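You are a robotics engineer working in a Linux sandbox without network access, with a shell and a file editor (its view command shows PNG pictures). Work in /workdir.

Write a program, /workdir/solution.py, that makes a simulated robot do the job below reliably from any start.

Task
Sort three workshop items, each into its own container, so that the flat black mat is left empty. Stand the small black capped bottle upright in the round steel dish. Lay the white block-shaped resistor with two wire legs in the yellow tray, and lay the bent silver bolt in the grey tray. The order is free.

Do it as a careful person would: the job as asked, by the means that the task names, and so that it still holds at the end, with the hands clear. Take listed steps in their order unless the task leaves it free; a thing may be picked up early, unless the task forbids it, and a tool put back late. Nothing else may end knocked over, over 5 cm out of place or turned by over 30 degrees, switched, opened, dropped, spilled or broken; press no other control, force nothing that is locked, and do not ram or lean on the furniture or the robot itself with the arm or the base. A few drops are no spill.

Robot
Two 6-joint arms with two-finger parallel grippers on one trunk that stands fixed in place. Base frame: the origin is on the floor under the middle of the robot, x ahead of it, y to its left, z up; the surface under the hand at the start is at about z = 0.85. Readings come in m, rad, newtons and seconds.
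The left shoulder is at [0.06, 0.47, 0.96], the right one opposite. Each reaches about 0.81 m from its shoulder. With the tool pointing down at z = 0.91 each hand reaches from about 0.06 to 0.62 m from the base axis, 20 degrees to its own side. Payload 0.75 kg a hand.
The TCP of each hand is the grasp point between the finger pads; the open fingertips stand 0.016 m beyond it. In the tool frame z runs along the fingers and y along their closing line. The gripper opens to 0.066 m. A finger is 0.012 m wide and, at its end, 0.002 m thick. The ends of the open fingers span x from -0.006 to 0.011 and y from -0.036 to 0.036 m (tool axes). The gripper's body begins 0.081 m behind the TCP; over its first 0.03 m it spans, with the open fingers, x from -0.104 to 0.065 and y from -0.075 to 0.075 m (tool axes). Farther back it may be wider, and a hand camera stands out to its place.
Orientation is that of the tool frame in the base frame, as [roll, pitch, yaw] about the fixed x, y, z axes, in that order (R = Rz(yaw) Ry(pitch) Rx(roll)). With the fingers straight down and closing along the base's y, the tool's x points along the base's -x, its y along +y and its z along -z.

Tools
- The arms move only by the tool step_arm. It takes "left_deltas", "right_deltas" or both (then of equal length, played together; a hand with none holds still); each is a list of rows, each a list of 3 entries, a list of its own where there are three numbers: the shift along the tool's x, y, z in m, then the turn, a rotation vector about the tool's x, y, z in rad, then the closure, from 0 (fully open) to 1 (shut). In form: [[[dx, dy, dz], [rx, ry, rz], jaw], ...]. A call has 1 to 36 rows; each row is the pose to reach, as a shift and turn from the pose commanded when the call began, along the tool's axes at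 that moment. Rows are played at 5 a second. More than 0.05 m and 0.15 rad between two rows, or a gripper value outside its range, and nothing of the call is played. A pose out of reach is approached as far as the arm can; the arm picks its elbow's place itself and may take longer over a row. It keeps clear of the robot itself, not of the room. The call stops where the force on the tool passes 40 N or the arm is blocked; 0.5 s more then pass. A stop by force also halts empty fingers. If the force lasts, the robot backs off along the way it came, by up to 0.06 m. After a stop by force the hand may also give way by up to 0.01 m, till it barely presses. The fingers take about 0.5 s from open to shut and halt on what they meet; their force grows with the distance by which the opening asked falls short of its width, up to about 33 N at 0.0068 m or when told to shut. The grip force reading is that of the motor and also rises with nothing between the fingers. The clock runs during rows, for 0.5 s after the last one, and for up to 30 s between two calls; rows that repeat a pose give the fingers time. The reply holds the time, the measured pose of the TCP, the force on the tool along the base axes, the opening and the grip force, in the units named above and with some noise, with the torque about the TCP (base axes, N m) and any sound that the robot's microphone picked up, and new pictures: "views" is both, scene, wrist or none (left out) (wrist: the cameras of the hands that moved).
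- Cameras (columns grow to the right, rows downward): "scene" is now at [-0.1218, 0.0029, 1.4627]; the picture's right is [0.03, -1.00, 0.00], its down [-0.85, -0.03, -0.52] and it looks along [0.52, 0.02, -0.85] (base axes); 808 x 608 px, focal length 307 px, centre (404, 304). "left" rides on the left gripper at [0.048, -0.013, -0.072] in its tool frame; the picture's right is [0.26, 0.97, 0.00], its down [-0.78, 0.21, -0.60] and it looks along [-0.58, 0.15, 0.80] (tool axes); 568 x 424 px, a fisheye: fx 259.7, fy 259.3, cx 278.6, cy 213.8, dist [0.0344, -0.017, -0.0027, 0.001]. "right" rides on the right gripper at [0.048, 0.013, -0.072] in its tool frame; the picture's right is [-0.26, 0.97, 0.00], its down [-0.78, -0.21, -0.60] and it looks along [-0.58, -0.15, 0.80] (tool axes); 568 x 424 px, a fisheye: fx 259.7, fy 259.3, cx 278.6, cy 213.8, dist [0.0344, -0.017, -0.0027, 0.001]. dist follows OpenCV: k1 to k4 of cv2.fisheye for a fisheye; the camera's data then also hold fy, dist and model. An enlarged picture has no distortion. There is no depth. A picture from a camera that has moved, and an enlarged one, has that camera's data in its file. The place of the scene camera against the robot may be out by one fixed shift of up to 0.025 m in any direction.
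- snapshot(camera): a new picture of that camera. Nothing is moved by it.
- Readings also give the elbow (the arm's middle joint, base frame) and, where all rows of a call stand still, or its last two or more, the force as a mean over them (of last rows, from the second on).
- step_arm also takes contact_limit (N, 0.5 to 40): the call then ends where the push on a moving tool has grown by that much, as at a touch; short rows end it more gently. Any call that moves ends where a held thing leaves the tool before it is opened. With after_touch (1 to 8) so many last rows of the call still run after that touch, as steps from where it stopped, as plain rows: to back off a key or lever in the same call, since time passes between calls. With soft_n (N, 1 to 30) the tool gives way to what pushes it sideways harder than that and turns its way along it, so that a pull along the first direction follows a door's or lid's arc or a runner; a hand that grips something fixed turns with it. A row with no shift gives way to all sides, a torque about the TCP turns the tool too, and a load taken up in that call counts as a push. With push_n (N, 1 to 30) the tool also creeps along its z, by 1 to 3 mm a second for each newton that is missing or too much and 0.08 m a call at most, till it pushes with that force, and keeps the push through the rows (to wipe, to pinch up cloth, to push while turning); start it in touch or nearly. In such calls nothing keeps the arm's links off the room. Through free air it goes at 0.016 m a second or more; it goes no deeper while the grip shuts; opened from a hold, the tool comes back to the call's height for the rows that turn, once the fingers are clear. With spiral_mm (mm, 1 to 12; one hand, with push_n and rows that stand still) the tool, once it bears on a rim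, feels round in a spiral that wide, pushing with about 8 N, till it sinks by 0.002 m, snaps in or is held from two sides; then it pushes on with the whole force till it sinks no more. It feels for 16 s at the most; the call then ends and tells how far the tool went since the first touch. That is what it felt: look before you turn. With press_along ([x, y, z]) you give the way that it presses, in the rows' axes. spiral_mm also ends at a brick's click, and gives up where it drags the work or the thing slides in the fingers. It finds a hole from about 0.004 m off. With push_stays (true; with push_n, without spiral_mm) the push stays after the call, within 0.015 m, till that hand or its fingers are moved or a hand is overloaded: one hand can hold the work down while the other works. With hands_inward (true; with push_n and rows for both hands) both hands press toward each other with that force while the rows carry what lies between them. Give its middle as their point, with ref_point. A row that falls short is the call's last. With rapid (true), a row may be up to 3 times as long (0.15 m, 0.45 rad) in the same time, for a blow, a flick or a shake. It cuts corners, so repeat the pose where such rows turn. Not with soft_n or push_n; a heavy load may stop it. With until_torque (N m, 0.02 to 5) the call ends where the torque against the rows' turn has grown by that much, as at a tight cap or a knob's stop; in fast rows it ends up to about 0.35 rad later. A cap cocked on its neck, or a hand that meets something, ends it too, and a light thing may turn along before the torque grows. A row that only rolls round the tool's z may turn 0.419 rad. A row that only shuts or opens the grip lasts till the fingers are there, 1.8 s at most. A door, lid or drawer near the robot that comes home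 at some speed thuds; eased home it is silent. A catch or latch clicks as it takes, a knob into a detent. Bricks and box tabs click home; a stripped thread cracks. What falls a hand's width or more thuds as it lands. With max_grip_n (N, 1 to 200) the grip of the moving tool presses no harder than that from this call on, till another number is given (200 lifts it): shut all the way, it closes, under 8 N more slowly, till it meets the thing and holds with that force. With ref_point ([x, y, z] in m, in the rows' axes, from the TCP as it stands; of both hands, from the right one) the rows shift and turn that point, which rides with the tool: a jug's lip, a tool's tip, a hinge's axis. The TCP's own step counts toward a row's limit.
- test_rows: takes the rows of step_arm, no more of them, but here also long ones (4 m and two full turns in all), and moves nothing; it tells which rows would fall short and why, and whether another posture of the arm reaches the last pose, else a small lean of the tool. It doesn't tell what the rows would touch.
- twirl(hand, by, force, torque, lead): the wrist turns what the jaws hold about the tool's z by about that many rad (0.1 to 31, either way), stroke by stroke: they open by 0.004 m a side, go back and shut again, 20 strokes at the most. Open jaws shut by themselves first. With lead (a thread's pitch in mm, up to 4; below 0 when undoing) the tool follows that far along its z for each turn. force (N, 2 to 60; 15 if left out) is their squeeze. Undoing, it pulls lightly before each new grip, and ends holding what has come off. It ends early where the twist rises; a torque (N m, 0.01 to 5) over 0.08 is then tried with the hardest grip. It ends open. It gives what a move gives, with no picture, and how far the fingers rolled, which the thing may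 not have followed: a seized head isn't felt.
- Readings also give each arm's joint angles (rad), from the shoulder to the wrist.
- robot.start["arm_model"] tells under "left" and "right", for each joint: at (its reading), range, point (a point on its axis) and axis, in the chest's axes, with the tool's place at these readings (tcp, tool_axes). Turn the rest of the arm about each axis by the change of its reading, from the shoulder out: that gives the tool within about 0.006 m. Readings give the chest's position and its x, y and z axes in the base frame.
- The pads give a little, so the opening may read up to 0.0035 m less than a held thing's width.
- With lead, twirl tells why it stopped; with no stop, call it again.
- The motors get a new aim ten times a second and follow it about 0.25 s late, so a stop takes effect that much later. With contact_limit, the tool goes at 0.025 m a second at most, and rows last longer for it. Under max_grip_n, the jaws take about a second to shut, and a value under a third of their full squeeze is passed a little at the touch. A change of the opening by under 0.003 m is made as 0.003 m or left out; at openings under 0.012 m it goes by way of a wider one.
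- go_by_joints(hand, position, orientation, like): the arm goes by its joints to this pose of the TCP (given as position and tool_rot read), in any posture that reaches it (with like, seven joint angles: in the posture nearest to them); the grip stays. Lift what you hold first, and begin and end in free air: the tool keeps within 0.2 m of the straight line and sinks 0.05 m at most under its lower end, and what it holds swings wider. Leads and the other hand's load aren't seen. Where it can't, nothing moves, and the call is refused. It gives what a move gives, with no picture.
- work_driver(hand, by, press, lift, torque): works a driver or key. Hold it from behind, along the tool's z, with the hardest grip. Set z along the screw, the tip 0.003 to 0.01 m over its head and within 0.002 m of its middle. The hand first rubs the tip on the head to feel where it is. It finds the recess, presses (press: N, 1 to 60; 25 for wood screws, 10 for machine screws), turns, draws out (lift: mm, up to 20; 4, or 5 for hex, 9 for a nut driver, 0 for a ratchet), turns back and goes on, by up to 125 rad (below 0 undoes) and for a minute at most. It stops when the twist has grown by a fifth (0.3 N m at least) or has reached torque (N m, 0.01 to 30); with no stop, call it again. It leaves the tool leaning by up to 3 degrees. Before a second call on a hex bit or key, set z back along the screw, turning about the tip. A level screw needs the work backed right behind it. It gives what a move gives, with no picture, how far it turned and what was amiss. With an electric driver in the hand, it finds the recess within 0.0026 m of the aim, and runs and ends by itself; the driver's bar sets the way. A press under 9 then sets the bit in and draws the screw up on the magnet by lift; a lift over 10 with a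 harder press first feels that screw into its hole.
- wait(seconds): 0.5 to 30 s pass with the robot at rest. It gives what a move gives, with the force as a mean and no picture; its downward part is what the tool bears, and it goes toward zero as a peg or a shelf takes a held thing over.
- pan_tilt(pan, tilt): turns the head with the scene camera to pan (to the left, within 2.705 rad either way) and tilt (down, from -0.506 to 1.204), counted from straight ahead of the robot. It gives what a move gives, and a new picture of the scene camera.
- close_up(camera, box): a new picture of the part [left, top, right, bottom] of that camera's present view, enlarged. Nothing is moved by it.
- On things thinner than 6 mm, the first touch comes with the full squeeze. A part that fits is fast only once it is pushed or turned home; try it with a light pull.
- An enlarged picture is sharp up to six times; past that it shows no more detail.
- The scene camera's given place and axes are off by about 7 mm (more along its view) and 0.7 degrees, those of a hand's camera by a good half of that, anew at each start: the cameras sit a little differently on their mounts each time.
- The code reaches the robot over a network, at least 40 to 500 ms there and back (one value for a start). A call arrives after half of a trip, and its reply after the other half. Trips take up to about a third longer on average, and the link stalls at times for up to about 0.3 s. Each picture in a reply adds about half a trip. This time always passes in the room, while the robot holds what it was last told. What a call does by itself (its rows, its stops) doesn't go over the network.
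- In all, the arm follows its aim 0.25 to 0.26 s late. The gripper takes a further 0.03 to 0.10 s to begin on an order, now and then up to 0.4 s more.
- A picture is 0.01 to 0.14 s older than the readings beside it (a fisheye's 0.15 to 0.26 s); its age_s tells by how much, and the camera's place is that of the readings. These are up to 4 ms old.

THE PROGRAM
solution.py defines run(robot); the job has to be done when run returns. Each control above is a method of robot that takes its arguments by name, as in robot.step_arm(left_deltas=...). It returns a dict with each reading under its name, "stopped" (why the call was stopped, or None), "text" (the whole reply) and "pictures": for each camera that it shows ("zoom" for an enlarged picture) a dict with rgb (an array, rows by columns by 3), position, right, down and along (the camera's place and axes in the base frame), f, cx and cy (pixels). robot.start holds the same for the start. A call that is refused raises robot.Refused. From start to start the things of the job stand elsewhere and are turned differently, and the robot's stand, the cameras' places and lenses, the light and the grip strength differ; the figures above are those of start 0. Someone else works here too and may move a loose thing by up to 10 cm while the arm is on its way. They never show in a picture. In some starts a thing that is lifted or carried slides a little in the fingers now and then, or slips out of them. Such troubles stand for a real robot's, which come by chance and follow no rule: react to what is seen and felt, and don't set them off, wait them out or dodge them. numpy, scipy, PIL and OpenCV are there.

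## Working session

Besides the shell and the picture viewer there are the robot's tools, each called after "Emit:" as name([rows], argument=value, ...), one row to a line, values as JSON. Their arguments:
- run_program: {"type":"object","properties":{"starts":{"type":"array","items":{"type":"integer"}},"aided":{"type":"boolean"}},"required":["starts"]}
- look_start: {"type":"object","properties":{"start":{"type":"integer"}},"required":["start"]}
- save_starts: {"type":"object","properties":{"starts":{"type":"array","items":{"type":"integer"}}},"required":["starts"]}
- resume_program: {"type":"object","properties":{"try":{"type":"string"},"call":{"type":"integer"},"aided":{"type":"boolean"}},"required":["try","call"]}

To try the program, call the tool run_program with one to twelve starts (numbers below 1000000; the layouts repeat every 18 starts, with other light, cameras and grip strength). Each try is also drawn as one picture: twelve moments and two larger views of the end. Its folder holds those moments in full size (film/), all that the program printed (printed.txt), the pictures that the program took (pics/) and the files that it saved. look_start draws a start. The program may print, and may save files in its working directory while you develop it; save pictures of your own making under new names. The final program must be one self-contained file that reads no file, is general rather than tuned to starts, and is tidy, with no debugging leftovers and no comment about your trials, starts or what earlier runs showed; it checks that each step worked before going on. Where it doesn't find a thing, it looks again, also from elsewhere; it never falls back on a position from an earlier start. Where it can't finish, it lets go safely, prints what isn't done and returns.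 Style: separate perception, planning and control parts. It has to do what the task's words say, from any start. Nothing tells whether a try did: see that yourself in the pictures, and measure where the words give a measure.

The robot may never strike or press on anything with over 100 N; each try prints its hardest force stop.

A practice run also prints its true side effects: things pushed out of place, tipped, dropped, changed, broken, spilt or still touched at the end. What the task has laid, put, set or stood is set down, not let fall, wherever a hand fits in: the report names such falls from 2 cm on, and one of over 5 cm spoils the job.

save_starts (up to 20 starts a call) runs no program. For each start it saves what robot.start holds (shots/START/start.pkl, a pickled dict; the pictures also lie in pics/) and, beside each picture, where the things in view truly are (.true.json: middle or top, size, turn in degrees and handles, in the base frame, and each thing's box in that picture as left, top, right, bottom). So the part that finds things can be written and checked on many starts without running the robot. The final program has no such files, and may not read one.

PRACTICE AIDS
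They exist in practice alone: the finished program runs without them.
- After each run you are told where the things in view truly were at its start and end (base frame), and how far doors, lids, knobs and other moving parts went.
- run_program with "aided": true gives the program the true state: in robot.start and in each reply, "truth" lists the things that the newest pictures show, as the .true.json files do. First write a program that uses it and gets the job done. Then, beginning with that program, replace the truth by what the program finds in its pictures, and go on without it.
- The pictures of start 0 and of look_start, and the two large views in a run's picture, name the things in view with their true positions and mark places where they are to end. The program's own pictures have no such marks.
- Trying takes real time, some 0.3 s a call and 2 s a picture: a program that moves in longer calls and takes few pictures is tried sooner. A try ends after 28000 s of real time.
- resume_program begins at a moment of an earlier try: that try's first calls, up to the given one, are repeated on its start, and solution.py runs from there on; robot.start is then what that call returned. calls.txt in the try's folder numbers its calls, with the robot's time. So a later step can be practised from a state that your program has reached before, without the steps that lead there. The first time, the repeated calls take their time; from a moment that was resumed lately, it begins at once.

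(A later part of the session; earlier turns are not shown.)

View /workdir/runs/020_start139/film.png

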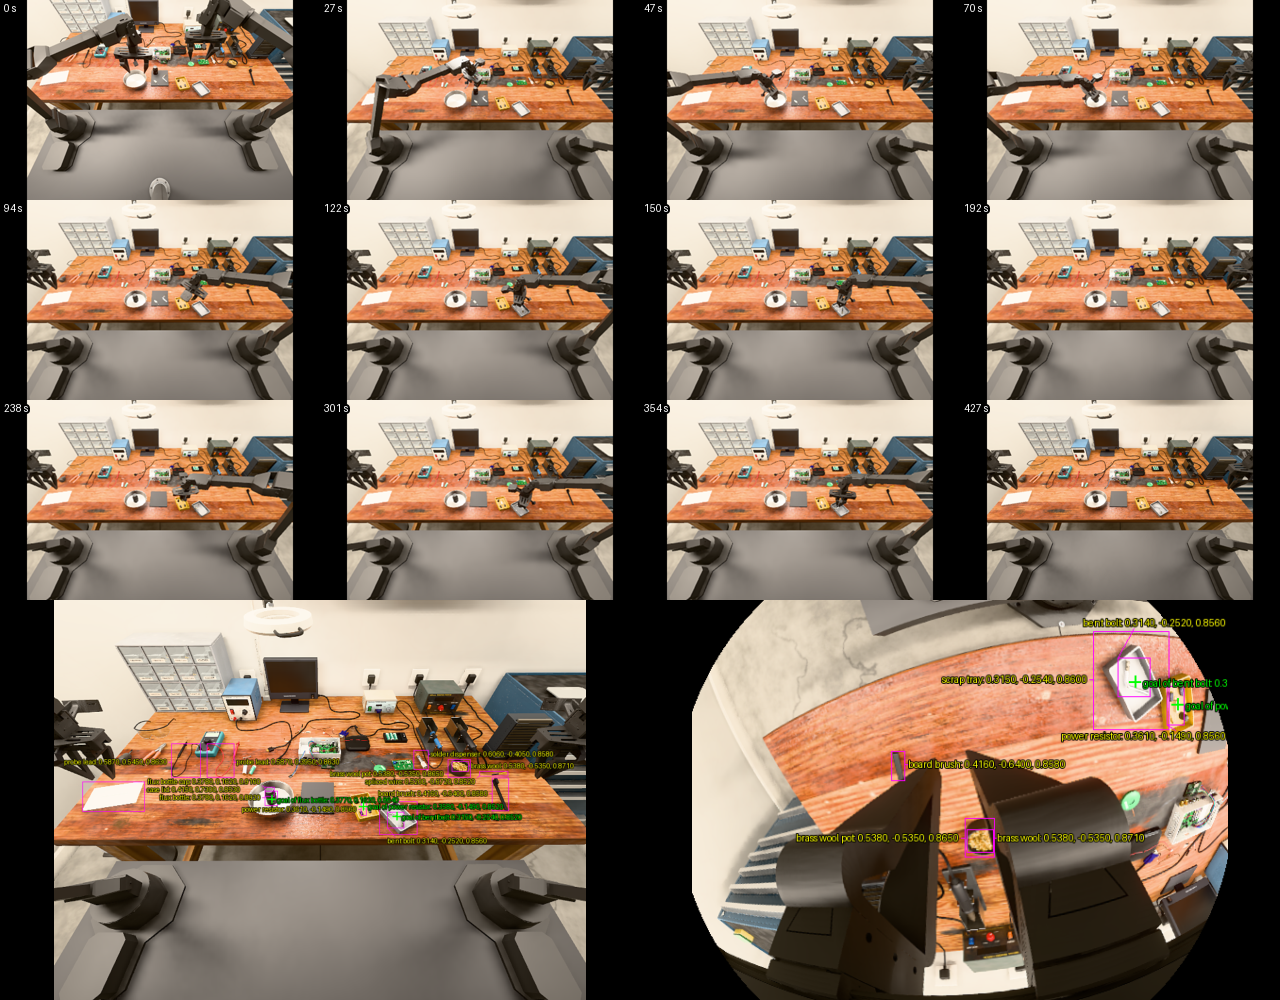

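```bash
cd /workdir; cut -c1-170 runs/020_start139/calls.txt | sed -n 60,270p | cut -c1-110 | awk 'NR%1==0' | head -215; ls runs/020_start139/pics | tr '\n' ' '
```

```text
60 103.0 s step_arm
61 103.2 s snapshot
62 104.8 s step_arm
63 104.9 s snapshot
64 106.5 s step_arm
65 107.7 s step_arm
66 109.4 s step_arm
67 115.2 s step_arm
68 117.3 s step_arm
69 117.4 s snapshot
70 118.1 s snapshot
71 120.2 s step_arm
72 120.4 s snapshot
73 122.5 s step_arm
74 122.6 s snapshot
75 124.8 s step_arm
76 126.6 s step_arm
77 127.9 s step_arm
78 129.9 s step_arm
79 132.2 s step_arm
80 132.3 s snapshot
81 135.5 s step_arm
82 139.4 s step_arm
83 140.3 s go_by_joints
84 140.4 s close_up
85 140.6 s close_up
86 140.9 s close_up
87 150.3 s step_arm
88 150.4 s snapshot
89 152.2 s snapshot
90 154.4 s step_arm
91 154.5 s snapshot
92 156.1 s step_arm
93 156.3 s snapshot
94 157.8 s step_arm
95 158.0 s snapshot
96 159.5 s step_arm
97 161.4 s step_arm
98 162.7 s step_arm
99 164.3 s step_arm
100 168.6 s step_arm
101 168.7 s snapshot
102 169.3 s snapshot
103 171.4 s step_arm
104 171.6 s snapshot
105 173.7 s step_arm
106 173.8 s snapshot
107 175.3 s step_arm
108 177.1 s step_arm
109 179.0 s step_arm
110 180.2 s step_arm
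111 182.7 s step_arm
112 185.0 s step_arm
113 185.1 s snapshot
114 188.3 s step_arm
115 191.9 s step_arm
116 192.8 s go_by_joints
117 193.0 s close_up
118 193.2 s close_up
119 193.4 s close_up
120 203.1 s step_arm
121 203.2 s snapshot
122 209.3 s step_arm
123 212.9 s step_arm
124 213.8 s go_by_joints
125 213.9 s close_up
126 214.2 s close_up
127 214.4 s close_up
128 221.3 s step_arm
129 223.2 s step_arm
130 223.3 s snapshot
131 223.9 s snapshot
132 226.1 s step_arm
133 226.2 s snapshot
134 227.8 s step_arm
135 227.9 s snapshot
136 229.5 s step_arm
137 231.3 s step_arm
138 233.2 s step_arm
139 234.8 s step_arm
140 238.3 s step_arm
141 238.4 s snapshot
142 238.9 s snapshot
143 241.1 s step_arm
144 241.2 s snapshot
145 243.3 s step_arm
146 243.4 s snapshot
147 244.9 s step_arm
148 246.8 s step_arm
149 248.6 s step_arm
150 249.8 s step_arm
151 252.3 s step_arm
152 254.6 s step_arm
153 254.8 s snapshot
154 257.9 s step_arm
155 262.4 s step_arm
156 263.2 s go_by_joints
157 263.4 s close_up
158 263.6 s close_up
159 263.8 s close_up
160 269.7 s step_arm
161 269.9 s snapshot
162 273.1 s snapshot
163 275.3 s step_arm
164 275.4 s snapshot
165 277.6 s step_arm
166 277.7 s snapshot
167 279.9 s step_arm
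168 280.0 s snapshot
169 281.5 s step_arm
170 281.7 s snapshot
171 283.2 s step_arm
172 284.5 s step_arm
173 285.8 s step_arm
174 287.6 s step_arm
175 289.3 s step_arm
176 293.9 s step_arm
177 294.1 s snapshot
178 294.6 s snapshot
179 296.7 s step_arm
180 296.9 s snapshot
181 298.9 s step_arm
182 299.1 s snapshot
183 300.6 s step_arm
184 302.4 s step_arm
185 303.7 s step_arm
186 306.0 s step_arm
187 308.2 s step_arm
188 308.4 s snapshot
189 311.5 s step_arm
190 315.4 s step_arm
191 316.3 s go_by_joints
192 316.4 s close_up
193 316.6 s close_up
194 316.9 s close_up
195 325.8 s step_arm
196 325.9 s snapshot
197 327.9 s snapshot
198 330.1 s step_arm
199 330.3 s snapshot
200 332.4 s step_arm
201 332.5 s snapshot
202 334.7 s step_arm
203 334.9 s snapshot
204 336.4 s step_arm
205 337.7 s step_arm
206 339.3 s step_arm
207 343.6 s step_arm
208 343.7 s snapshot
209 344.3 s snapshot
210 345.9 s step_arm
211 346.1 s snapshot
212 347.6 s step_arm
213 347.8 s snapshot
214 349.9 s step_arm
215 350.0 s snapshot
216 352.2 s step_arm
217 352.3 s snapshot
218 353.8 s step_arm
219 355.7 s step_arm
220 357.5 s step_arm
221 359.4 s step_arm
222 360.6 s step_arm
223 363.1 s step_arm
224 365.4 s step_arm
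225 365.5 s snapshot
226 368.7 s step_arm
227 372.4 s step_arm
228 373.2 s go_by_joints
229 373.4 s close_up
230 373.6 s close_up
231 373.8 s close_up
232 382.9 s step_arm
233 383.0 s snapshot
234 386.4 s snapshot
235 388.8 s step_arm
236 388.9 s snapshot
237 390.4 s step_arm
238 390.6 s snapshot
239 392.7 s step_arm
240 392.9 s snapshot
241 394.4 s step_arm
242 394.6 s snapshot
243 396.1 s step_arm
244 397.9 s step_arm
245 399.6 s step_arm
246 403.7 s step_arm
247 403.8 s snapshot
248 404.3 s snapshot
249 406.5 s step_arm
250 406.6 s snapshot
251 408.7 s step_arm
252 408.9 s snapshot
253 410.3 s step_arm
254 412.2 s step_arm
255 413.4 s step_arm
256 415.9 s step_arm
257 418.2 s step_arm
258 418.3 s snapshot
259 421.5 s step_arm
260 425.4 s step_arm
261 426.2 s go_by_joints
262 426.4 s close_up
263 426.6 s close_up
264 426.8 s close_up
000_left.json 000_left.png 000_right.json 000_right.png 000_scene.json 000_scene.png 006_scene.json 006_scene.png 007_zoom.json 007_zoom.png 008_zoom.json 008_zoom.png 009_zoom.json 009_zoom.png 012_zoom.json 012_zoom.png 013_left.json 013_left.png 016_left.json 016_left.png 017_left.json 017_left.png 019_left.json 019_left.png 021_left.json 021_left.png 024_left.json 024_left.png 030_left.json 030_left.png 031_left.json 031_left.png 034_left.json 034_left.png 055_left.json 055_left.png 060_zoom.json 060_zoom.png 061_zoom.json 061_zoom.png 062_zoom.json 062_zoom.png 065_zoom.json 065_zoom.png 066_right.json 066_right.png 070_right.json 070_right.png 071_right.json 071_right.png 074_right.json 074_right.png 076_right.json 076_right.png 079_right.json 079_right.png 086_right.json 086_right.png 087_right.json 087_right.png 089_right.json 089_right.png 092_right.json 092_right.png 099_right.json 099_right.png 104_zoom.json 104_zoom.png 105_zoom.json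 105_zoom.png 106_zoom.json 106_zoom.png 109_right.json 109_right.png 110_right.json 110_right.png 112_right.json 112_right.png 114_right.json 114_right.png 116_right.json 116_right.png 124_right.json 124_right.png 125_right.json 125_right.png 127_right.json 127_right.png 129_right.json 129_right.png 137_right.json 137_right.png 142_zoom.json 142_zoom.png 143_zoom.json 143_zoom.png 144_zoom.json 144_zoom.png 147_right.json 147_right.png 152_zoom.json 152_zoom.png 153_zoom.json 153_zoom.png 154_zoom.json 154_zoom.png 157_right.json 157_right.png 158_right.json 158_right.png 161_right.json 161_right.png 163_right.json 163_right.png 170_right.json 170_right.png 171_right.json 171_right.png 173_right.json 173_right.png 175_right.json 175_right.png 183_right.json 183_right.png 187_zoom.json 187_zoom.png 188_zoom.json 188_zoom.png 189_zoom.json 189_zoom.png 192_right.json 192_right.png 193_right.json 193_right.png 195_right.json 195_right.png 197_right.json 197_right.png 199_right.json 199_right.png 201_right.json 201_right.png 209_right.json 209_right.png 210_right.json 210_right.png 212_right.json 212_right.png 214_right.json 214_right.png 221_right.json 221_right.png 225_zoom.json 225_zoom.png 226_zoom.json 226_zoom.png 228_zoom.json 228_zoom.png 230_right.json 230_right.png 231_right.json 231_right.png 233_right.json 233_right.png 235_right.json 235_right.png 238_right.json 238_right.png 243_right.json 243_right.png 244_right.json 244_right.png 246_right.json 246_right.png 248_right.json 248_right.png 250_right.json 250_right.png 252_right.json 252_right.png 261_right.json 261_right.png 266_zoom.json 266_zoom.png 267_zoom.json 267_zoom.png 268_zoom.json 268_zoom.png 270_right.json 270_right.png 271_right.json 271_right.png 273_right.json 273_right.png 275_right.json 275_right.png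 277_right.json 277_right.png 280_right.json 280_right.png 285_right.json 285_right.png 286_right.json 286_right.png 288_right.json 288_right.png 290_right.json 290_right.png 297_right.json 297_right.png 301_zoom.json 301_zoom.png 302_zoom.json 302_zoom.png 303_zoom.json 303_zoom.png 
```

View /workdir/runs/020_start140/film.png

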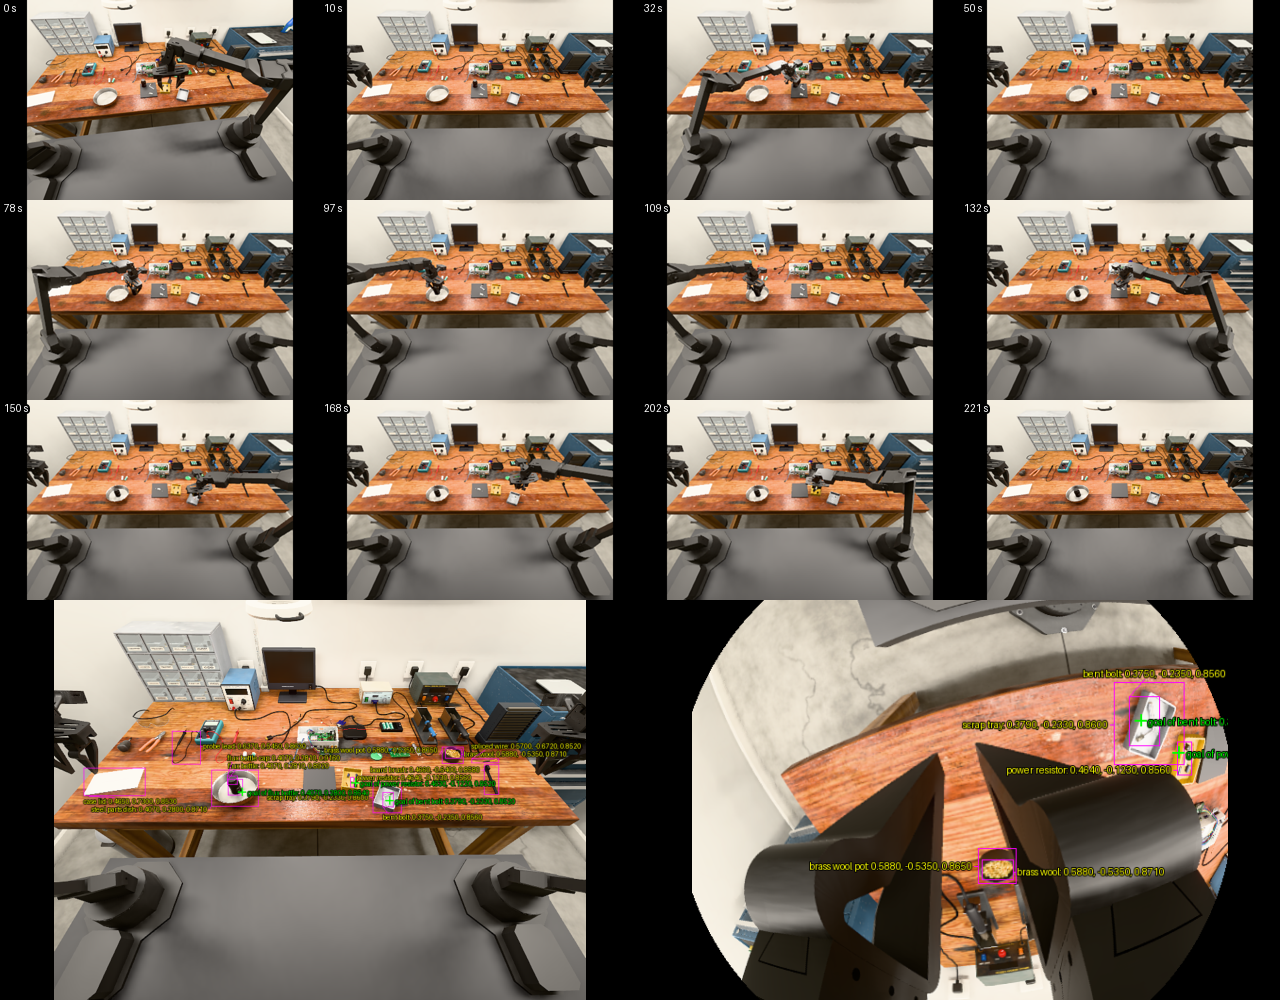

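```bash
cd /workdir; cat > /tmp/m.py <<'E'
from PIL import Image, ImageDraw
import sys
d='runs/020_start139/pics/'
names=['104_zoom','142_zoom','152_zoom','187_zoom','225_zoom','266_zoom','301_zoom','099_right','109_right','116_right','137_right','147_right']
W,H=420,316
im=Image.new('RGB',(W*4,H*3))
for i,n in enumerate(names):
    a=Image.open(d+n+'.png').convert('RGB').resize((W,H))
    ImageDraw.Draw(a).text((4,4),n,fill=(0,255,0))
    im.paste(a,((i%4)*W,(i//4)*H))
im.save('/tmp/m.png')
E
python /tmp/m.py; ls src; wc -l src/*
```

```text
p0_head.py
p1_cam.py
p2_shape.py
p3_calib.py
p4_map.py
p5_scene.py
p6_plan.py
p7_ctl.py
p8_task.py
  101 src/p0_head.py
  176 src/p1_cam.py
  311 src/p2_shape.py
  121 src/p3_calib.py
   96 src/p4_map.py
  219 src/p5_scene.py
  237 src/p6_plan.py
  188 src/p7_ctl.py
  219 src/p8_task.py
 1668 total
```

View /tmp/m.png

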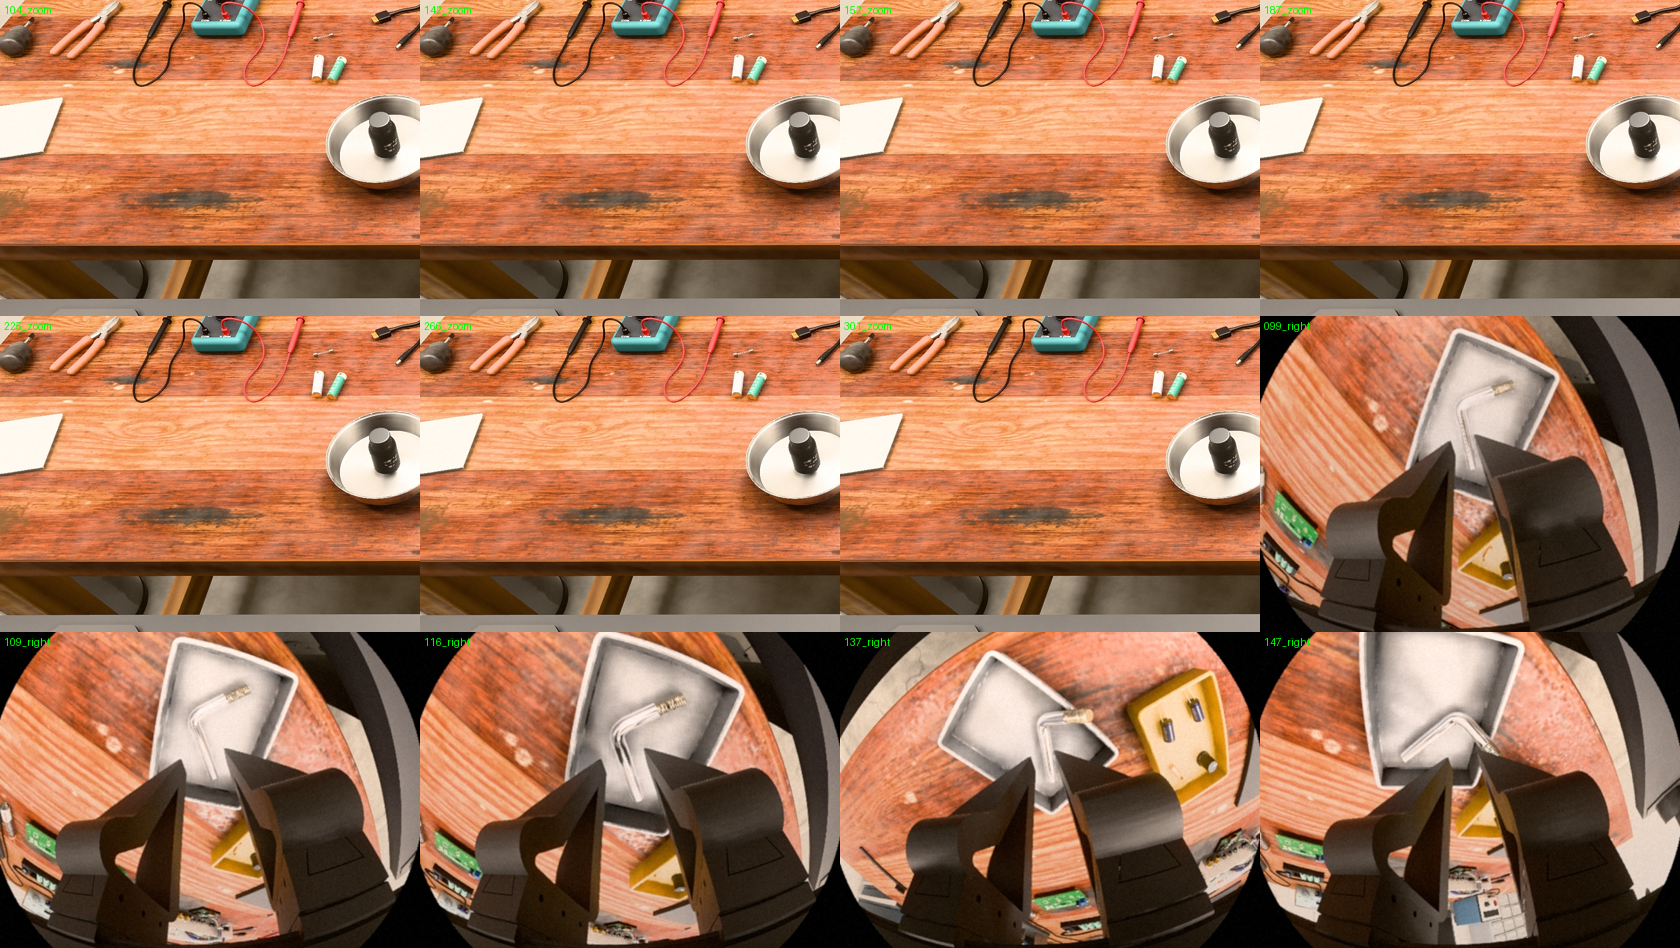

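```bash
cd /workdir; cat src/p0_head.py src/p5_scene.py
```

```text
"""Clear the black mat: bottle into the steel dish, resistor into the yellow tray, bolt into the grey tray.

Perception  The head camera maps the bench from above and finds things by their outlines. Each hand
            picture is matched to the wood grain of that map, which tells where the fingers truly are.
Planning    Chooses the hand, the grasp and the way of setting down within the arms' reach.
Control     Moves the arms, making up for the friction of their joints.
Task        Pick, carry, set down and check, with a fresh look before every step.

Lengths are in metres, angles in radians. Unless said otherwise, places are in the frame of the map.
"""
import copy
import functools
import itertools
from contextlib import contextmanager
from dataclasses import dataclass, replace

import cv2
import numpy as np
from scipy.optimize import least_squares
from scipy.spatial import ConvexHull
from scipy.spatial.transform import Rotation

BENCH_Z = 0.85
UP = np.array([0.0, 0.0, 1.0])
TOOL_DOWN = np.diag([-1.0, 1.0, -1.0])
FULL_OPENING = 0.066
FINGERTIP = np.array([0.0037, 0.0, 0.016])


class Trouble(Exception):
    """A step did not work; the job goes on from a fresh look at the bench."""


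def turn(vector):
    return Rotation.from_rotvec(vector).as_matrix()


def turn_vector(matrix):
    return Rotation.from_matrix(matrix).as_rotvec()


def yawed(angle):
    return turn(angle * UP)


def pitched(angle):
    return turn([0.0, angle, 0.0])


def wrap(angle, period=2 * np.pi):
    return (angle + period / 2) % period - period / 2


def ramp(values, zero, one):
    return np.clip((values - zero) / (one - zero), 0, 1).astype(np.float32)


def length(vector):
    return float(np.linalg.norm(vector))


@dataclass(frozen=True, eq=False)
class Pose:
    """A frame: its origin p and its axes as the columns of R."""
    p: np.ndarray
    R: np.ndarray

    @staticmethod
    def flat(x, y, z, yaw=0.0):
        return Pose(np.array([x, y, z], float), yawed(yaw))

    @property
    def yaw(self):
        return float(np.arctan2(self.R[1, 0], self.R[0, 0]))

    def __matmul__(self, other):
        return Pose(self.p + self.R @ other.p, self.R @ other.R)

    def inverse(self):
        return Pose(-self.R.T @ self.p, self.R.T)

    def apply(self, points):
        return np.asarray(points) @ self.R.T + self.p

    def shifted(self, shift):
        return Pose(self.p + shift, self.R)

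    def raised(self, height):
        return self.shifted(height * UP)

    def nudged(self, step):
        """Shifted by step[:3] and turned about its own origin by step[3:], both in outer axes."""
        return Pose(self.p + step[:3], turn(step[3:]) @ self.R)

    def distance(self, other):
        return length(other.p - self.p)

    def angle(self, other):
        return length(turn_vector(other.R @ self.R.T))


# ---------------------------------------------------------------------------------------------------
# Perception: what lies where
# ---------------------------------------------------------------------------------------------------

WORK_CENTRE, WORK_HALF = np.array([0.39, 0.02, BENCH_Z]), np.array([0.24, 0.54])


def inside(part, points):
    """How far the points lie inside the convex part's outline as seen from above; below 0 outside."""
    walls = ConvexHull(part[:, :2]).equations
    return -(np.atleast_2d(points)[:, :2] @ walls[:, :2].T + walls[:, 2]).max(1)


def follow(view, sighting):
    """The thing found again near its last known place, or None."""
    return surest([sharpen(view, sighting)])


def has_moved(view, last):
    """Whether a view from above a container's last known place shows it gone from there."""
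    in_place = match_near(view, last).score
    best = surest(candidates(view, last.shape, last.pose.p, 0.1, count=1))
    return in_place < 0.2 or bool(best and best.score > in_place + 0.2 and best.pose.distance(last.pose) > 0.012)


def shows_well(view, sighting):
    """Whether the camera is high enough above the thing for its outline to be matched."""
    return view.pose.p[2] - sighting.pose.p[2] > 1.75 * sighting.shape.height


class Scene:
    """The mat, the containers and the items, as they were last seen."""

    def __init__(self, view):
        self.first = self.view = view
        self.seen = dict.fromkeys((*HOLDERS, *ITEMS))
        self.witnessed = {}    # what a hand camera has seen from close by
        self.doubts = []       # items, each with a place where a hand camera has not found it
        self.handled = set()   # items that may have fallen over
        self.update(view)
        self.first = view.without(self.parts_of(ITEMS), 4)

    def update(self, view):
        """Takes in a new picture from the head camera."""
        self.view, before = view, dict(self.seen)
        for thing, last in before.items():
            again = last and follow(self.unobstructed(view, thing, last.pose.p[2]), last)
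            self.seen[thing] = again if again and again.score > 0.85 * last.score else None
        for thing, last in before.items():
            found = self.seen[thing] or self._find(thing)
            covered = thing in HOLDERS and last and (not found or found.score < 0.75 * last.score)
            self.seen[thing] = last if covered else found

    def _find(self, thing):
        sightings = self._search(thing, self.view, WORK_CENTRE, WORK_HALF)
        if known := self.witnessed.get(thing):
            sightings.append(replace(known, score=known.shape.sure + match_near(self.view, known).score))
        return surest(sightings)

    def spot(self, thing, view, centre, half):
        """Looks for the thing in a hand camera's view; the head's picture helps to tell look-alikes apart."""
        sightings = [sighting for sighting in self._search(thing, view, centre, half) if sighting.certainty >= 1]
        return max(sightings, key=lambda sighting: sighting.score + match_near(self.view, sighting).score, default=None)

    def _search(self, thing, view, centre, half):
        """Sightings within half of the centre."""
        if thing in HOLDERS:
            return candidates(view, thing.shape, centre, half)
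        shapes = [shape for shape in thing.shapes if thing in self.handled or not shape.fallen]
        sightings = []
        for holder, z in self._supports(thing, view):
            middle, reach = (self.seen[holder].pose.p, holder.shape.radius) if holder else (centre, half)
            low = np.maximum(centre[:2] - half, middle[:2] - reach)
            high = np.minimum(centre[:2] + half, middle[:2] + reach)
            if np.all(low < high):
                shown = self.unobstructed(view if holder else self._bare_bench(view), thing, z)
                sightings += [self._discounted(thing, sighting, shown) for shape in shapes
                              for sighting in candidates(shown, shape, np.r_[(low + high) / 2, z], (high - low) / 2)
                              if self._rests_on(sighting, holder)]
        return sightings

    def _supports(self, item, view):
        """What the item may rest on, and how high. It takes a hand camera to tell that it lies across a rim."""
        supports = [(None, BENCH_Z), *((holder, holder.floor_z) for holder in filter(self.seen.get, HOLDERS))]
        if item in self.handled and item is not BOTTLE and not self._is_from_head(view):
            supports += [(tray, tray.rim_z) for tray in filter(self.seen.get, TRAYS)]
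        return supports

    def _rests_on(self, sighting, holder):
        """A rim itself resembles the thin items, so the head has to see an item there as well."""
        if not holder or sighting.pose.p[2] < holder.floor_z + 0.001:
            return self.holder_at(sighting.pose.p) is holder
        within = inside(self.seen[holder].pose.apply(holder.mouth), np.vstack(sighting.parts))
        return within.min() < 0 < within.max() + 0.004 and match_near(self.view, sighting).certainty >= 1

    def _is_from_head(self, view):
        return view.pose is self.view.pose

    def _bare_bench(self, view):
        """The view less the mat and the containers; the head's also less all that is as in its first picture."""
        view = view.without(self.parts_of(HOLDERS))
        if not self._is_from_head(view):
            return view
        changed = cv2.GaussianBlur(cv2.absdiff(view.rgb, self.first.rgb), (0, 0), 1.5).max(-1) > 20
        return view.limited_to(grow(changed.astype(np.uint8), 20))

    def _discounted(self, item, sighting, view):
        """Off the mat or fallen over, only what is new counts; a place counts less each time it was found empty."""
        score = sighting.score
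        if self.holder_at(sighting.pose.p) is not MAT or sighting.shape.fallen:
            before = self.first.limited_to(view.clear) if self._is_from_head(view) else self.first
            score -= match_near(self.unobstructed(before, item, sighting.pose.p[2]), sighting).score
        misses = sum(other is item and length(place - sighting.pose.p) < 0.015 for other, place in self.doubts)
        return replace(sighting, score=score * 0.7 ** misses)

    def witness(self, thing, sighting):
        self.seen[thing] = self.witnessed[thing] = sighting

    def forget(self, thing):
        self.seen[thing] = self.witnessed[thing] = None
        self.handled.add(thing)

    def doubt(self, item):
        self.doubts.append((item, self.seen[item].pose.p))
        self.forget(item)

    def unobstructed(self, view, thing, z):
        """For an item that rests at height z: the view less the other items and the walls that rise above it."""
        if thing in HOLDERS:
            return view
        view = view.without(self.parts_except(thing), 4)
        for holder in filter(self.seen.get, CONTAINERS):
            seen = self.seen[holder]
            if holder.rim_z > z + thing.shapes[0].height:
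                floor = view.covered_by([self.floor(holder)]) & view.covered_by([seen.pose.apply(holder.mouth)])
                view.clear &= ~grow(view.covered_by(seen.parts) & ~floor, 2)
        return view

    def floor(self, holder):
        return self.seen[holder].pose.apply(holder.floor)

    def holder_at(self, point):
        """The container or mat under the point; None on the bare bench."""
        holders = filter(self.seen.get, HOLDERS)
        return next((holder for holder in holders if inside(self.floor(holder), point) > 0), None)

    def is_bench(self, points):
        """Whether the head camera sees wood at most of the points."""
        return wood(self.view.sample(self.view.rgb, points[None])).mean() > 0.8

    def is_home(self, item):
        sighting, home = self.seen[item], item.home
        if not (sighting and self.seen[home]) or sighting.shape.fallen:
            return False
        return (abs(sighting.pose.p[2] - home.floor_z) < 0.001
                and inside(self.floor(home), np.vstack(sighting.parts)).min() > -0.003)

    def parts_of(self, things):
        return [part for thing in things if self.seen[thing] for part in self.seen[thing].parts]

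    def parts_except(self, item):
        return self.parts_of(other for other in ITEMS if other is not item)

    def strange(self):
        """The mask of what else the head camera sees: all but wood on the bench, dark parts in the yellow tray."""
        view = self.view
        rgb = cv2.GaussianBlur(view.rgb, (0, 0), 1).astype(np.float32)
        mask = ~wood(rgb) & (view.covered_by(self.parts_of(HOLDERS), 4) == 0) & (view.clear > 0)
        if tray := self.seen[YELLOW_TRAY]:
            mouth, floor = (view.covered_by([tray.pose.apply(part)]) > 0 for part in (TRAY_MOUTH, TRAY_FLOOR))
            dark = mouth & (rgb[..., 0] < np.where(floor, 0.72, 0.45) * np.median(rgb[mouth & floor, 0]))
            mask |= cv2.morphologyEx(dark.astype(np.uint8), cv2.MORPH_CLOSE, disc(3)) > 0
        return mask & (view.covered_by(self.parts_of(ITEMS), 4) == 0)


class Terrain:
    """The heights of all that stands on the bench besides one item, for keeping clear of it."""

    def __init__(self, scene, item):
        self.grid = Grid(WORK_CENTRE, WORK_HALF + 0.1, 0.002, BENCH_Z)
        self.known = np.full(self.grid.count, BENCH_Z, np.float32)
        for holder in filter(scene.seen.get, HOLDERS):
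            self._fill(*scene.seen[holder].parts)
            for level in np.linspace(holder.mouth, holder.floor, 5) if holder in CONTAINERS else ():
                self._fill(scene.seen[holder].pose.apply(level))
        for part in scene.parts_except(item):
            self._fill(part)
        heights = self.known + self._clutter(scene)
        self.widened = np.dstack([heights, *(grow(heights, cells) for cells in (1, 2, 3, 4, 7))])

    def _fill(self, part):
        outline = cv2.convexHull(np.rint(self.grid.to_pixels(part) * 16).astype(np.int32))
        cv2.fillConvexPoly(self.known, outline, float(part[:, 2].max()), shift=4)

    def _clutter(self, scene):
        """How tall anything unknown may be at each place, by what it hides from the head camera."""
        strange, points, step = scene.strange().astype(np.float32), self.grid.points(), 0.002
        points[..., 2] = self.known
        solid, height = np.ones(self.grid.count, bool), np.zeros(self.grid.count, np.float32)
        for rise in np.arange(step, 0.06, step):
            solid &= scene.view.sample(strange, points + rise * UP) > 0.5
            height += step * solid
        return height

    def _gaps(self, points):
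        """How far the points stay above all things, as these are widened more and more."""
        cells = np.clip(np.rint(self.grid.to_pixels(points))[:, ::-1].astype(int), 0, self.grid.count - 1)
        return np.min(points[:, 2:] - self.widened[tuple(cells.T)], axis=0)

    def clearance(self, points):
        """How far the points stay above everything that is within a finger's width of them."""
        return self._gaps(points)[-1]

    def crowding(self, points):
        """The cost of the points coming near anything that is higher than they are."""
        depths = np.maximum(-self._gaps(points) - 0.0005, 0)
        return (depths[0] / 0.003) ** 2 + ramp(depths[1:-1], 0, 0.004) @ [1.2, 0.6, 0.3, 0.15]
```

```bash
cd /workdir; cat src/p8_task.py src/p6_plan.py
```

```text
# ---------------------------------------------------------------------------------------------------
# Task
# ---------------------------------------------------------------------------------------------------

ATTEMPTS, ATTEMPTS_IN_A_ROW = 8, 3
LEEWAY = 0.018    # how far an item may lie from where it was seen without calling for a new plan
LOOKOUTS = ((0.28, 0.38), (0.45, 0.38), (0.45, 0.23), (0.28, 0.23), (0.28, 0.07), (0.45, 0.07))


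class Transfer:
    """Moves one item with one hand, from where it lies to its target."""

    def __init__(self, camera, planner, grasp):
        self.camera, self.arm, self.planner, self.grasp = camera, camera.arm, planner, grasp
        self.scene, self.item, self.seen = planner.scene, grasp.item, grasp.seen
        self.load = [grasp.hold.inverse().apply(filled(part)) for part in grasp.shape.parts]

    def do(self, target):
        source = self._reach()
        self._grip()
        try:
            self._set_down(target.pose @ self.grasp.hold, target.holder)
        except Trouble:
            self._put_back(source)
            raise
        self._check_placed(target)

    def _grip(self):
        self.scene.forget(self.item)
        self.arm.set_opening(0.0)
        if self.arm.opening > self.item.width + 0.001:
            self._let_go()
            raise Trouble(f"the fingers have met more than the {self.item.name}")

    def _holds(self):
        return self.arm.opening > 0.45 * self.item.width

    def _check_hold(self):
        if self.arm.asked_opening == 0 and not self._holds():
            raise Trouble(f"the {self.item.name} is not in the fingers")

    def _travel(self, goal, points, margin):
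        for _ in range(3):
            self._check_hold()
            if self.arm.move(*self.planner.route(self.arm.hand, self.arm.pose, goal, points, margin)):
                return self._check_hold()
        raise Trouble("the arm is held up")

    def _come_down(self, aim, heights):
        """Lowers the tool from height to height over the pose that aim() gives, and lines it up at each."""
        arm = self.arm
        for height in (*heights, None):
            for _ in range(3):
                goal = aim()
                if length((goal.p - arm.pose.p)[:2]) < 0.0035 and goal.angle(arm.pose) < 0.06:
                    break
                arm.move(goal.raised(arm.pose.p[2] - goal.p[2]), pace=0.008)
            if height and (not arm.move(goal.raised(height), pace=0.008) or arm.pose.p[2] > goal.p[2] + height + 0.012):
                self._check_hold()
                raise Trouble("the hand was stopped on its way down")
        return goal

    def _reach(self):
        """Brings the open fingers around the item; returns the tool's pose there."""
        over = self.seen.shape.height - self.grasp.tool.apply(FINGERTIP)[2]
        self.arm.asked_opening = self.grasp.opening
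        self._travel((self.seen.pose @ self.grasp.tool).raised(over + HOVER), gripper_points(self.grasp.opening), HOVER)
        self._recognise()
        goal = self._come_down(self._aim_at_item, (over + 0.006, 0.005))
        self.arm.lower(goal.p[2] + (0.0005 if self.camera.on_map else -0.003))
        return goal

    def _recognise(self):
        """Makes sure from close by that the item lies as the plan has it."""
        view = self.camera.look()
        seen = shows_well(view, self.seen) and self.scene.spot(self.item, view, self.seen.pose.p, 0.045)
        planned = seen and sharpen(self.scene.unobstructed(view, self.item, self.seen.pose.p[2]), self.seen)
        if seen and not seen.agrees_with(planned) and seen.certainty > 1.15 * planned.certainty:
            self.scene.witness(self.item, seen)
            raise Trouble(f"the {self.item.name} lies otherwise than it seemed")

    def _aim_at_item(self):
        view = self.scene.unobstructed(self.camera.look(), self.item, self.seen.pose.p[2])
        if shows_well(view, self.seen):
            seen = follow(view, self.seen)
            if (seen.pose.distance(self.grasp.seen.pose) > LEEWAY if seen
                    else match_near(view, self.seen).score < self.seen.shape.trace):
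                self.scene.doubt(self.item)
                raise Trouble(f"the {self.item.name} is no longer where it was")
            self.seen = seen or self.seen
        return self.seen.pose @ self.grasp.tool

    def _check_container(self, container):
        """Makes sure that the container is still under the hand; where no wood is in view, it serves as a landmark."""
        view = self.camera.look().without([self.arm.pose.apply(part) for part in self.load], 6)
        known = self.scene.seen[container]
        if not view.looks_down:
            return
        if not self.camera.on_map and (seen := follow(view, known)):
            self.arm.is_at(self.arm.pose.shifted(known.pose.p - seen.pose.p))
        elif has_moved(view, known):
            self.scene.forget(container)
            raise Trouble(f"the {container.name} is no longer where it was")

    def _set_down(self, goal, container=None):
        """Carries the item, high enough in case it slides, lowers it by touch and lets go."""
        def aim():
            self._check_hold()
            self.camera.look()
            return goal

        arm, grasp, depth = self.arm, self.grasp, container.depth if container else 0.0
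        self._travel(goal.raised(depth + grasp.headroom), np.vstack([gripper_points(self.item.width), *self.load]),
                     grasp.headroom)
        if container:
            self._check_container(container)
        low = grasp.headroom - 0.003
        self._come_down(aim, (depth + 0.006, low) if depth > low else (low,))
        if arm.lower(goal.p[2] + grasp.release_gap):
            arm.move(arm.pose.raised(grasp.release_gap))
        self._check_hold()
        self._let_go()

    def _let_go(self):
        self.arm.set_opening(max(release_opening(self.item), self.arm.opening + 0.005))
        self.arm.move(self.arm.pose.raised(self.grasp.slack + HOVER), pace=0.008)

    def _put_back(self, source):
        """Returns the item to where it was picked up or, failing that, sets it down where the hand is."""
        try:
            self._check_hold()
            self._set_down(source)
        except Trouble:
            if self._holds():
                self.arm.lower(BENCH_Z + self.grasp.hold.p[2])
            self._let_go()

    def _check_placed(self, target):
        view = self.scene.unobstructed(self.camera.look(), self.item, target.pose.p[2])
        seen = follow(view, Sighting(self.grasp.shape, target.pose, 0.0))
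        if seen and seen.pose.distance(target.pose) < 0.012:
            self.scene.witness(self.item, seen)


class Job:
    """Sorts the items one by one, with a fresh look at the bench after each attempt."""

    def __init__(self, robot):
        self.arms = {hand: Arm(robot, hand) for hand in SIDES}
        for arm in self.arms.values():
            arm.park()
        self.head = HeadCamera(robot)
        self.scene = Scene(self.head.look())
        bench = BenchMap(self.scene.view)
        self.cameras = {hand: HandCamera(arm, bench) for hand, arm in self.arms.items()}
        self.relay_costs = dict.fromkeys(ITEMS, RELAY_COST)

    def unsorted(self):
        return [item for item in ITEMS if not self.scene.is_home(item)]

    def do(self):
        attempts = dict.fromkeys(ITEMS, 0)
        while waiting := [item for item in self.unsorted() if attempts[item] < ATTEMPTS]:
            item = min(waiting, key=lambda item: attempts[item] // ATTEMPTS_IN_A_ROW)
            attempts[item] += 1
            try:
                if missing := [thing for thing in (item.home, item) if not self.scene.seen[thing]]:
                    attempts[item] += 1
                    self._look_around(missing[0])
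                else:
                    self._transfer(item)
            except Trouble as trouble:
                print(f"Looking again: {trouble}.")
            self.scene.update(self.head.look())

    @contextmanager
    def _using(self, hand):
        """The hand's camera, ready for use; the arm is parked again afterwards."""
        camera = self.cameras[hand]
        try:
            if not camera.mount:
                camera.calibrate()
            yield camera
        finally:
            camera.arm.park()

    def _transfer(self, item):
        linkages = {hand: arm.linkage for hand, arm in self.arms.items()}
        planner = Planner(linkages, self.scene, item)
        move = planner.next_move(self.relay_costs[item])
        if not move:
            self.scene.doubt(item)
            raise Trouble(f"the {item.name} is out of reach")
        with self._using(move.grasp.hand) as camera:
            Transfer(camera, planner, move.grasp).do(move.target)
        if not move.target.holder:
            self.relay_costs[item] *= 3

    def _look_around(self, thing):
        """Passes the hand cameras over the bench, to see what is hidden from the head."""
        for hand, side in SIDES.items():
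            with self._using(hand) as camera:
                arm = camera.arm
                for x, y in LOOKOUTS:
                    above = Pose(np.array([x + 0.04, y * side, SAFE_Z]), TOOL_DOWN)
                    arm.move(*straight_route(arm.linkage, arm.pose, above))
                    if seen := self.scene.spot(thing, camera.look(), np.array([x, y * side, BENCH_Z]), 0.11):
                        self.scene.witness(thing, seen)
                        return
        raise Trouble(f"the {thing.name} is nowhere to be seen")


def run(robot):
    job = Job(robot)
    job.do()
    for item in job.unsorted():
        print(f"Not done: the {item.name} is not in the {item.home.name}.")
    if not job.unsorted():
        print("Done: all three items are in their containers.")
# ---------------------------------------------------------------------------------------------------
# Planning
# ---------------------------------------------------------------------------------------------------

EASY_SPAN, LONGEST_SPAN = 0.555, 0.578    # from the shoulder to the wrist
HOVER = 0.02
RELAY_COST, COST_LIMIT = 2.5, 45.0


class Linkage:
    """An arm's geometry. Joints: waist, upper arm from upright, elbow bend, forearm roll, wrist pitch and roll."""
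    LOWEST = np.array([-2.9, -1.5, 0.4, -2.9, 0.3, -2.85])
    HIGHEST = np.array([2.9, 1.3, 2.8, 2.9, 2.08, 2.85])

    def __init__(self, model, chest):
        shoulder, elbow, wrist = np.array(model["point"])[[1, 3, 5]]
        self.shoulder = shoulder + chest
        self.upper, self.fore, self.hand = length(elbow - shoulder), length(wrist - elbow), length(model["tcp"] - wrist)

    def wrist(self, pose):
        return pose.p - self.hand * pose.R[:, 2] - self.shoulder

    def pose(self, joints):
        upper = yawed(joints[0]) @ pitched(joints[1])
        fore = upper @ pitched(joints[2])
        tool = fore @ Rotation.from_euler("ZYZ", joints[3:]).as_matrix()
        return Pose(self.shoulder + self.upper * upper[:, 2] + self.fore * fore[:, 2] + self.hand * tool[:, 2], tool)

    def joints(self, pose):
        wrist = self.wrist(pose)
        cosine = (wrist @ wrist - self.upper ** 2 - self.fore ** 2) / (2 * self.upper * self.fore)
        bend = np.arccos(np.clip(cosine, -1, 1))
        waist = np.arctan2(wrist[1], wrist[0])
        lift = (np.arctan2(length(wrist[:2]), wrist[2])
                - np.arctan2(self.fore * np.sin(bend), self.upper + self.fore * np.cos(bend)))
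        rest = (yawed(waist) @ pitched(lift + bend)).T @ pose.R
        return np.r_[waist, lift, bend, Rotation.from_matrix(rest).as_euler("ZYZ")]

    def within(self, span, pose):
        """The pose, drawn toward the shoulder if the wrist lies farther from it than the span."""
        wrist = self.wrist(pose)
        room = np.sqrt(max(span ** 2 - wrist[2] ** 2, 0))
        return pose.shifted(np.r_[wrist[:2] * min(room / length(wrist[:2]) - 1, 0), 0])

    def strain(self, pose):
        """The cost of holding the tool like this; infinite out of reach."""
        span = length(self.wrist(pose))
        if span > LONGEST_SPAN:
            return np.inf
        joints = self.joints(pose)
        if np.any(joints < self.LOWEST) or np.any(joints > self.HIGHEST):
            return np.inf
        return (max(span - EASY_SPAN, 0) / 0.02) ** 2 + 0.25 * (joints[5] / 2.5) ** 4


@dataclass
class Grasp:
    hand: str
    item: Item
    seen: Sighting
    tool: Pose             # in the frame of the thing as it is seen
    opening: float         # of the fingers as they come down around it
    shape: Shape           # of the thing once it has been set down
    cost: float

    def hold(self):
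        """The tool in the frame of that shape."""
        return self.shape.proper @ self.seen.shape.proper.inverse() @ self.tool

    @property
    def slack(self):
        """How far the thing can slide down in the fingers before it is out of them."""
        return self.shape.height - self.hold.apply(FINGERTIP)[2]

    @property
    def headroom(self):
        """How high the thing is carried over others: room for it to slide, but no long way to fall."""
        return min(self.slack + 0.01, 0.038)

    @property
    def release_gap(self):
        """How far above the floor the thing is let go, so that the fingertips don't drag the container along."""
        return max(0.006 - self.hold.apply(FINGERTIP)[2], 0.002)


@dataclass
class Target:
    holder: Holder         # None for a stop on the bench, from where the thing is taken in another grasp
    shape: Shape
    pose: Pose
    cost: float


@dataclass
class Move:
    grasp: Grasp
    target: Target
    cost: float


class Planner:
    """Chooses how to move one item, weighing reach, lean of the tool and room for the fingers."""

    def __init__(self, linkages, scene, item):
        self.linkages, self.scene, self.item = linkages, scene, item
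        self.terrain = Terrain(scene, item)

    def next_move(self, relay_cost):
        """The move to the item's container or, if two moves cost less, to a stop on the way; or None."""
        seen = self.scene.seen[self.item]
        outcomes = self._outcomes(seen.shape)
        grasps, homes = self._grasps(seen), self._home_targets(outcomes[0])
        best = self._cheapest(grasps, homes, COST_LIMIT)
        limit = best.cost if best else COST_LIMIT
        for pose in self._stops(outcomes[-1]) if limit > relay_cost else ():
            first = self._cheapest(grasps, [Target(None, outcomes[-1], pose, relay_cost)], limit)
            second = first and self._cheapest(self._grasps(Sighting(outcomes[-1], pose, 0.0)), homes,
                                              limit - first.cost)
            if second:
                best, limit = first, first.cost + second.cost
        return best

    def _outcomes(self, shape):
        """The shapes in which the item can be set down: a fallen one is stood up or laid flat."""
        return self.item.shapes[:2] if shape.fallen else (shape,)

    def _cheapest(self, grasps, targets, limit):
        best = None
        for grasp, target in itertools.product(grasps, targets):
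            if grasp.shape is target.shape and grasp.cost + target.cost < limit:
                rise = (target.holder.depth if target.holder else 0) + grasp.headroom
                cost = grasp.cost + target.cost + self._tool_cost(grasp.hand, target.pose @ grasp.hold,
                                                                  release_opening(self.item), rise)
                if cost < limit:
                    best, limit = Move(grasp, target, cost), cost
        return best

    def _tool_cost(self, hand, tool, opening, rise):
        strain = sum(self.linkages[hand].strain(tool.raised(height)) for height in (0, rise)) / 2
        if strain == np.inf:
            return strain
        lean = np.arccos(np.clip(-tool.R[2, 2], -1, 1))
        swept = gripper_points(*np.linspace(self.item.width, opening, 4))
        return strain + (lean / 0.6) ** 2 + self.terrain.crowding(tool.apply(swept))

    def _grasps(self, seen):
        """All grasps within reach, the cheapest first."""
        grasps = []
        for (tool, opening, cost), hand in itertools.product(holds(self.item, seen.shape), self.linkages):
            cost += self._tool_cost(hand, seen.pose @ tool, opening, seen.shape.height + HOVER - lowest(tool, opening))
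            if cost < COST_LIMIT:
                grasps += [Grasp(hand, self.item, seen, tool, opening, shape, cost)
                           for shape in self._outcomes(seen.shape)]
        return sorted(grasps, key=lambda grasp: grasp.cost)

    def _home_targets(self, shape):
        """Places in the item's container, near its middle and along its length."""
        holder = self.item.home
        middle = self.scene.seen[holder].pose.raised(holder.floor_z - BENCH_Z)
        if not shape.period:
            return [Target(holder, shape, Pose.flat(*middle.p, yaw), 0.0) for yaw in np.arange(24) * np.pi / 12]
        targets, shifts = [], np.arange(-3, 4) * 0.003
        for flip in (0, np.pi):
            options = []
            for x, y, yaw in itertools.product(shifts, shifts, np.arange(-2, 3) * 0.1):
                pose = middle @ Pose.flat(x, y, 0, flip + yaw)
                cost = (x * x + y * y) / 0.012 ** 2 + (yaw / 0.3) ** 2 + self.terrain.crowding(pose.apply(shape.points))
                options.append(Target(holder, shape, pose, cost))
            targets += sorted(options, key=lambda target: target.cost)[:16]
        return targets

    def _stops(self, shape):
        """Poses on a few free spots of the bench, handy for the arms nearest to the item and to its container."""
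        ends = [self.scene.seen[thing].pose.p for thing in (self.item, self.item.home)]
        shoulders = [min((linkage.shoulder for linkage in self.linkages.values()), key=lambda at: length(at - end))
                     for end in ends]
        room = np.vstack([cylinder(share * (shape.radius + 0.005), 0, 0) for share in np.linspace(0, 1, 6)])

        def awkwardness(place):
            return sum((length((place - shoulder)[:2]) - 0.45) ** 2 + 0.05 * length(place - end) ** 2
                       for shoulder, end in zip(shoulders, ends))

        def is_free(place):
            toward_edge = place - [1.5 * shape.height, 0, 0]
            return (self.terrain.clearance(place + room) > -0.005
                    and self.scene.is_bench(place + room) and self.scene.is_bench(toward_edge + room))

        spots, places = [], Grid(WORK_CENTRE, WORK_HALF - 0.05, 0.01, BENCH_Z).points().reshape(-1, 3)
        for place in sorted(places, key=awkwardness):
            if len(spots) < 3 and all(length(place - spot) > 0.05 for spot in spots) and is_free(place):
                spots.append(place)
        return [Pose.flat(*spot, yaw) for spot in spots for yaw in np.arange(12) * np.pi / 6]

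    def route(self, hand, start, goal, points, margin):
        """Tool poses from start to goal that keep the points (in the tool frame) above all in between."""
        poses = straight_route(self.linkages[hand], start, goal)
        needed = np.array([pose.p[2] + max(margin - self.terrain.clearance(pose.apply(points)), 0)
                           for pose in poses])
        heights = np.minimum(np.maximum.accumulate(needed), np.maximum.accumulate(needed[::-1])[::-1])
        return [start, *(pose.raised(height - pose.p[2]) for pose, height in zip(poses, heights)), goal]


def lowest(tool, opening):
    """The height of the fingers' lowest point."""
    return tool.apply(np.vstack(finger_parts(opening)))[:, 2].min()


@functools.cache
def holds(item, shape):
    """The ways of taking a thing: the tool in its frame, the opening and the cost."""
    found = []
    openings = ((item.opening, 0.0), ((item.opening + item.width) / 2, 1.5))
    cants = (0, -0.8, 0.8, -1.6, 1.6) if shape.cant else (0,)
    for site, flip, cant, pitch, (opening, cost) in itertools.product(
            shape.sites, (0, np.pi), cants, np.radians(np.arange(-60, 61, 6)), openings):
        axes = site.R @ yawed(flip) @ turn([cant * shape.cant, 0, 0]) @ pitched(pitch) @ TOOL_DOWN
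        tool = Pose(site.p - axes @ (FINGERTIP - shape.bite * UP), axes)
        tool = tool.raised(max(min(site.p[2], 0.003) - lowest(tool, opening), 0))
        x, y, _ = (tool.inverse().apply(shape.points) - FINGERTIP).T
        hidden = np.mean((x < 0) & (np.abs(y) > item.width))
        found.append((tool, opening, cost + cant ** 2 + 2 * hidden))
    return found


def release_opening(item):
    return 1.25 * item.width + 0.004


def straight_route(linkage, start, goal):
    """Tool poses along the straight line, turning as the wrist's joints allow."""
    first, last = linkage.joints(start), linkage.joints(goal)
    count = 2 + int(max(start.distance(goal) / 0.015, np.abs(last - first).max() / 0.1))
    return [Pose(start.p + share * (goal.p - start.p), linkage.pose(first + share * (last - first)).R)
            for share in np.linspace(0, 1, count)]
```

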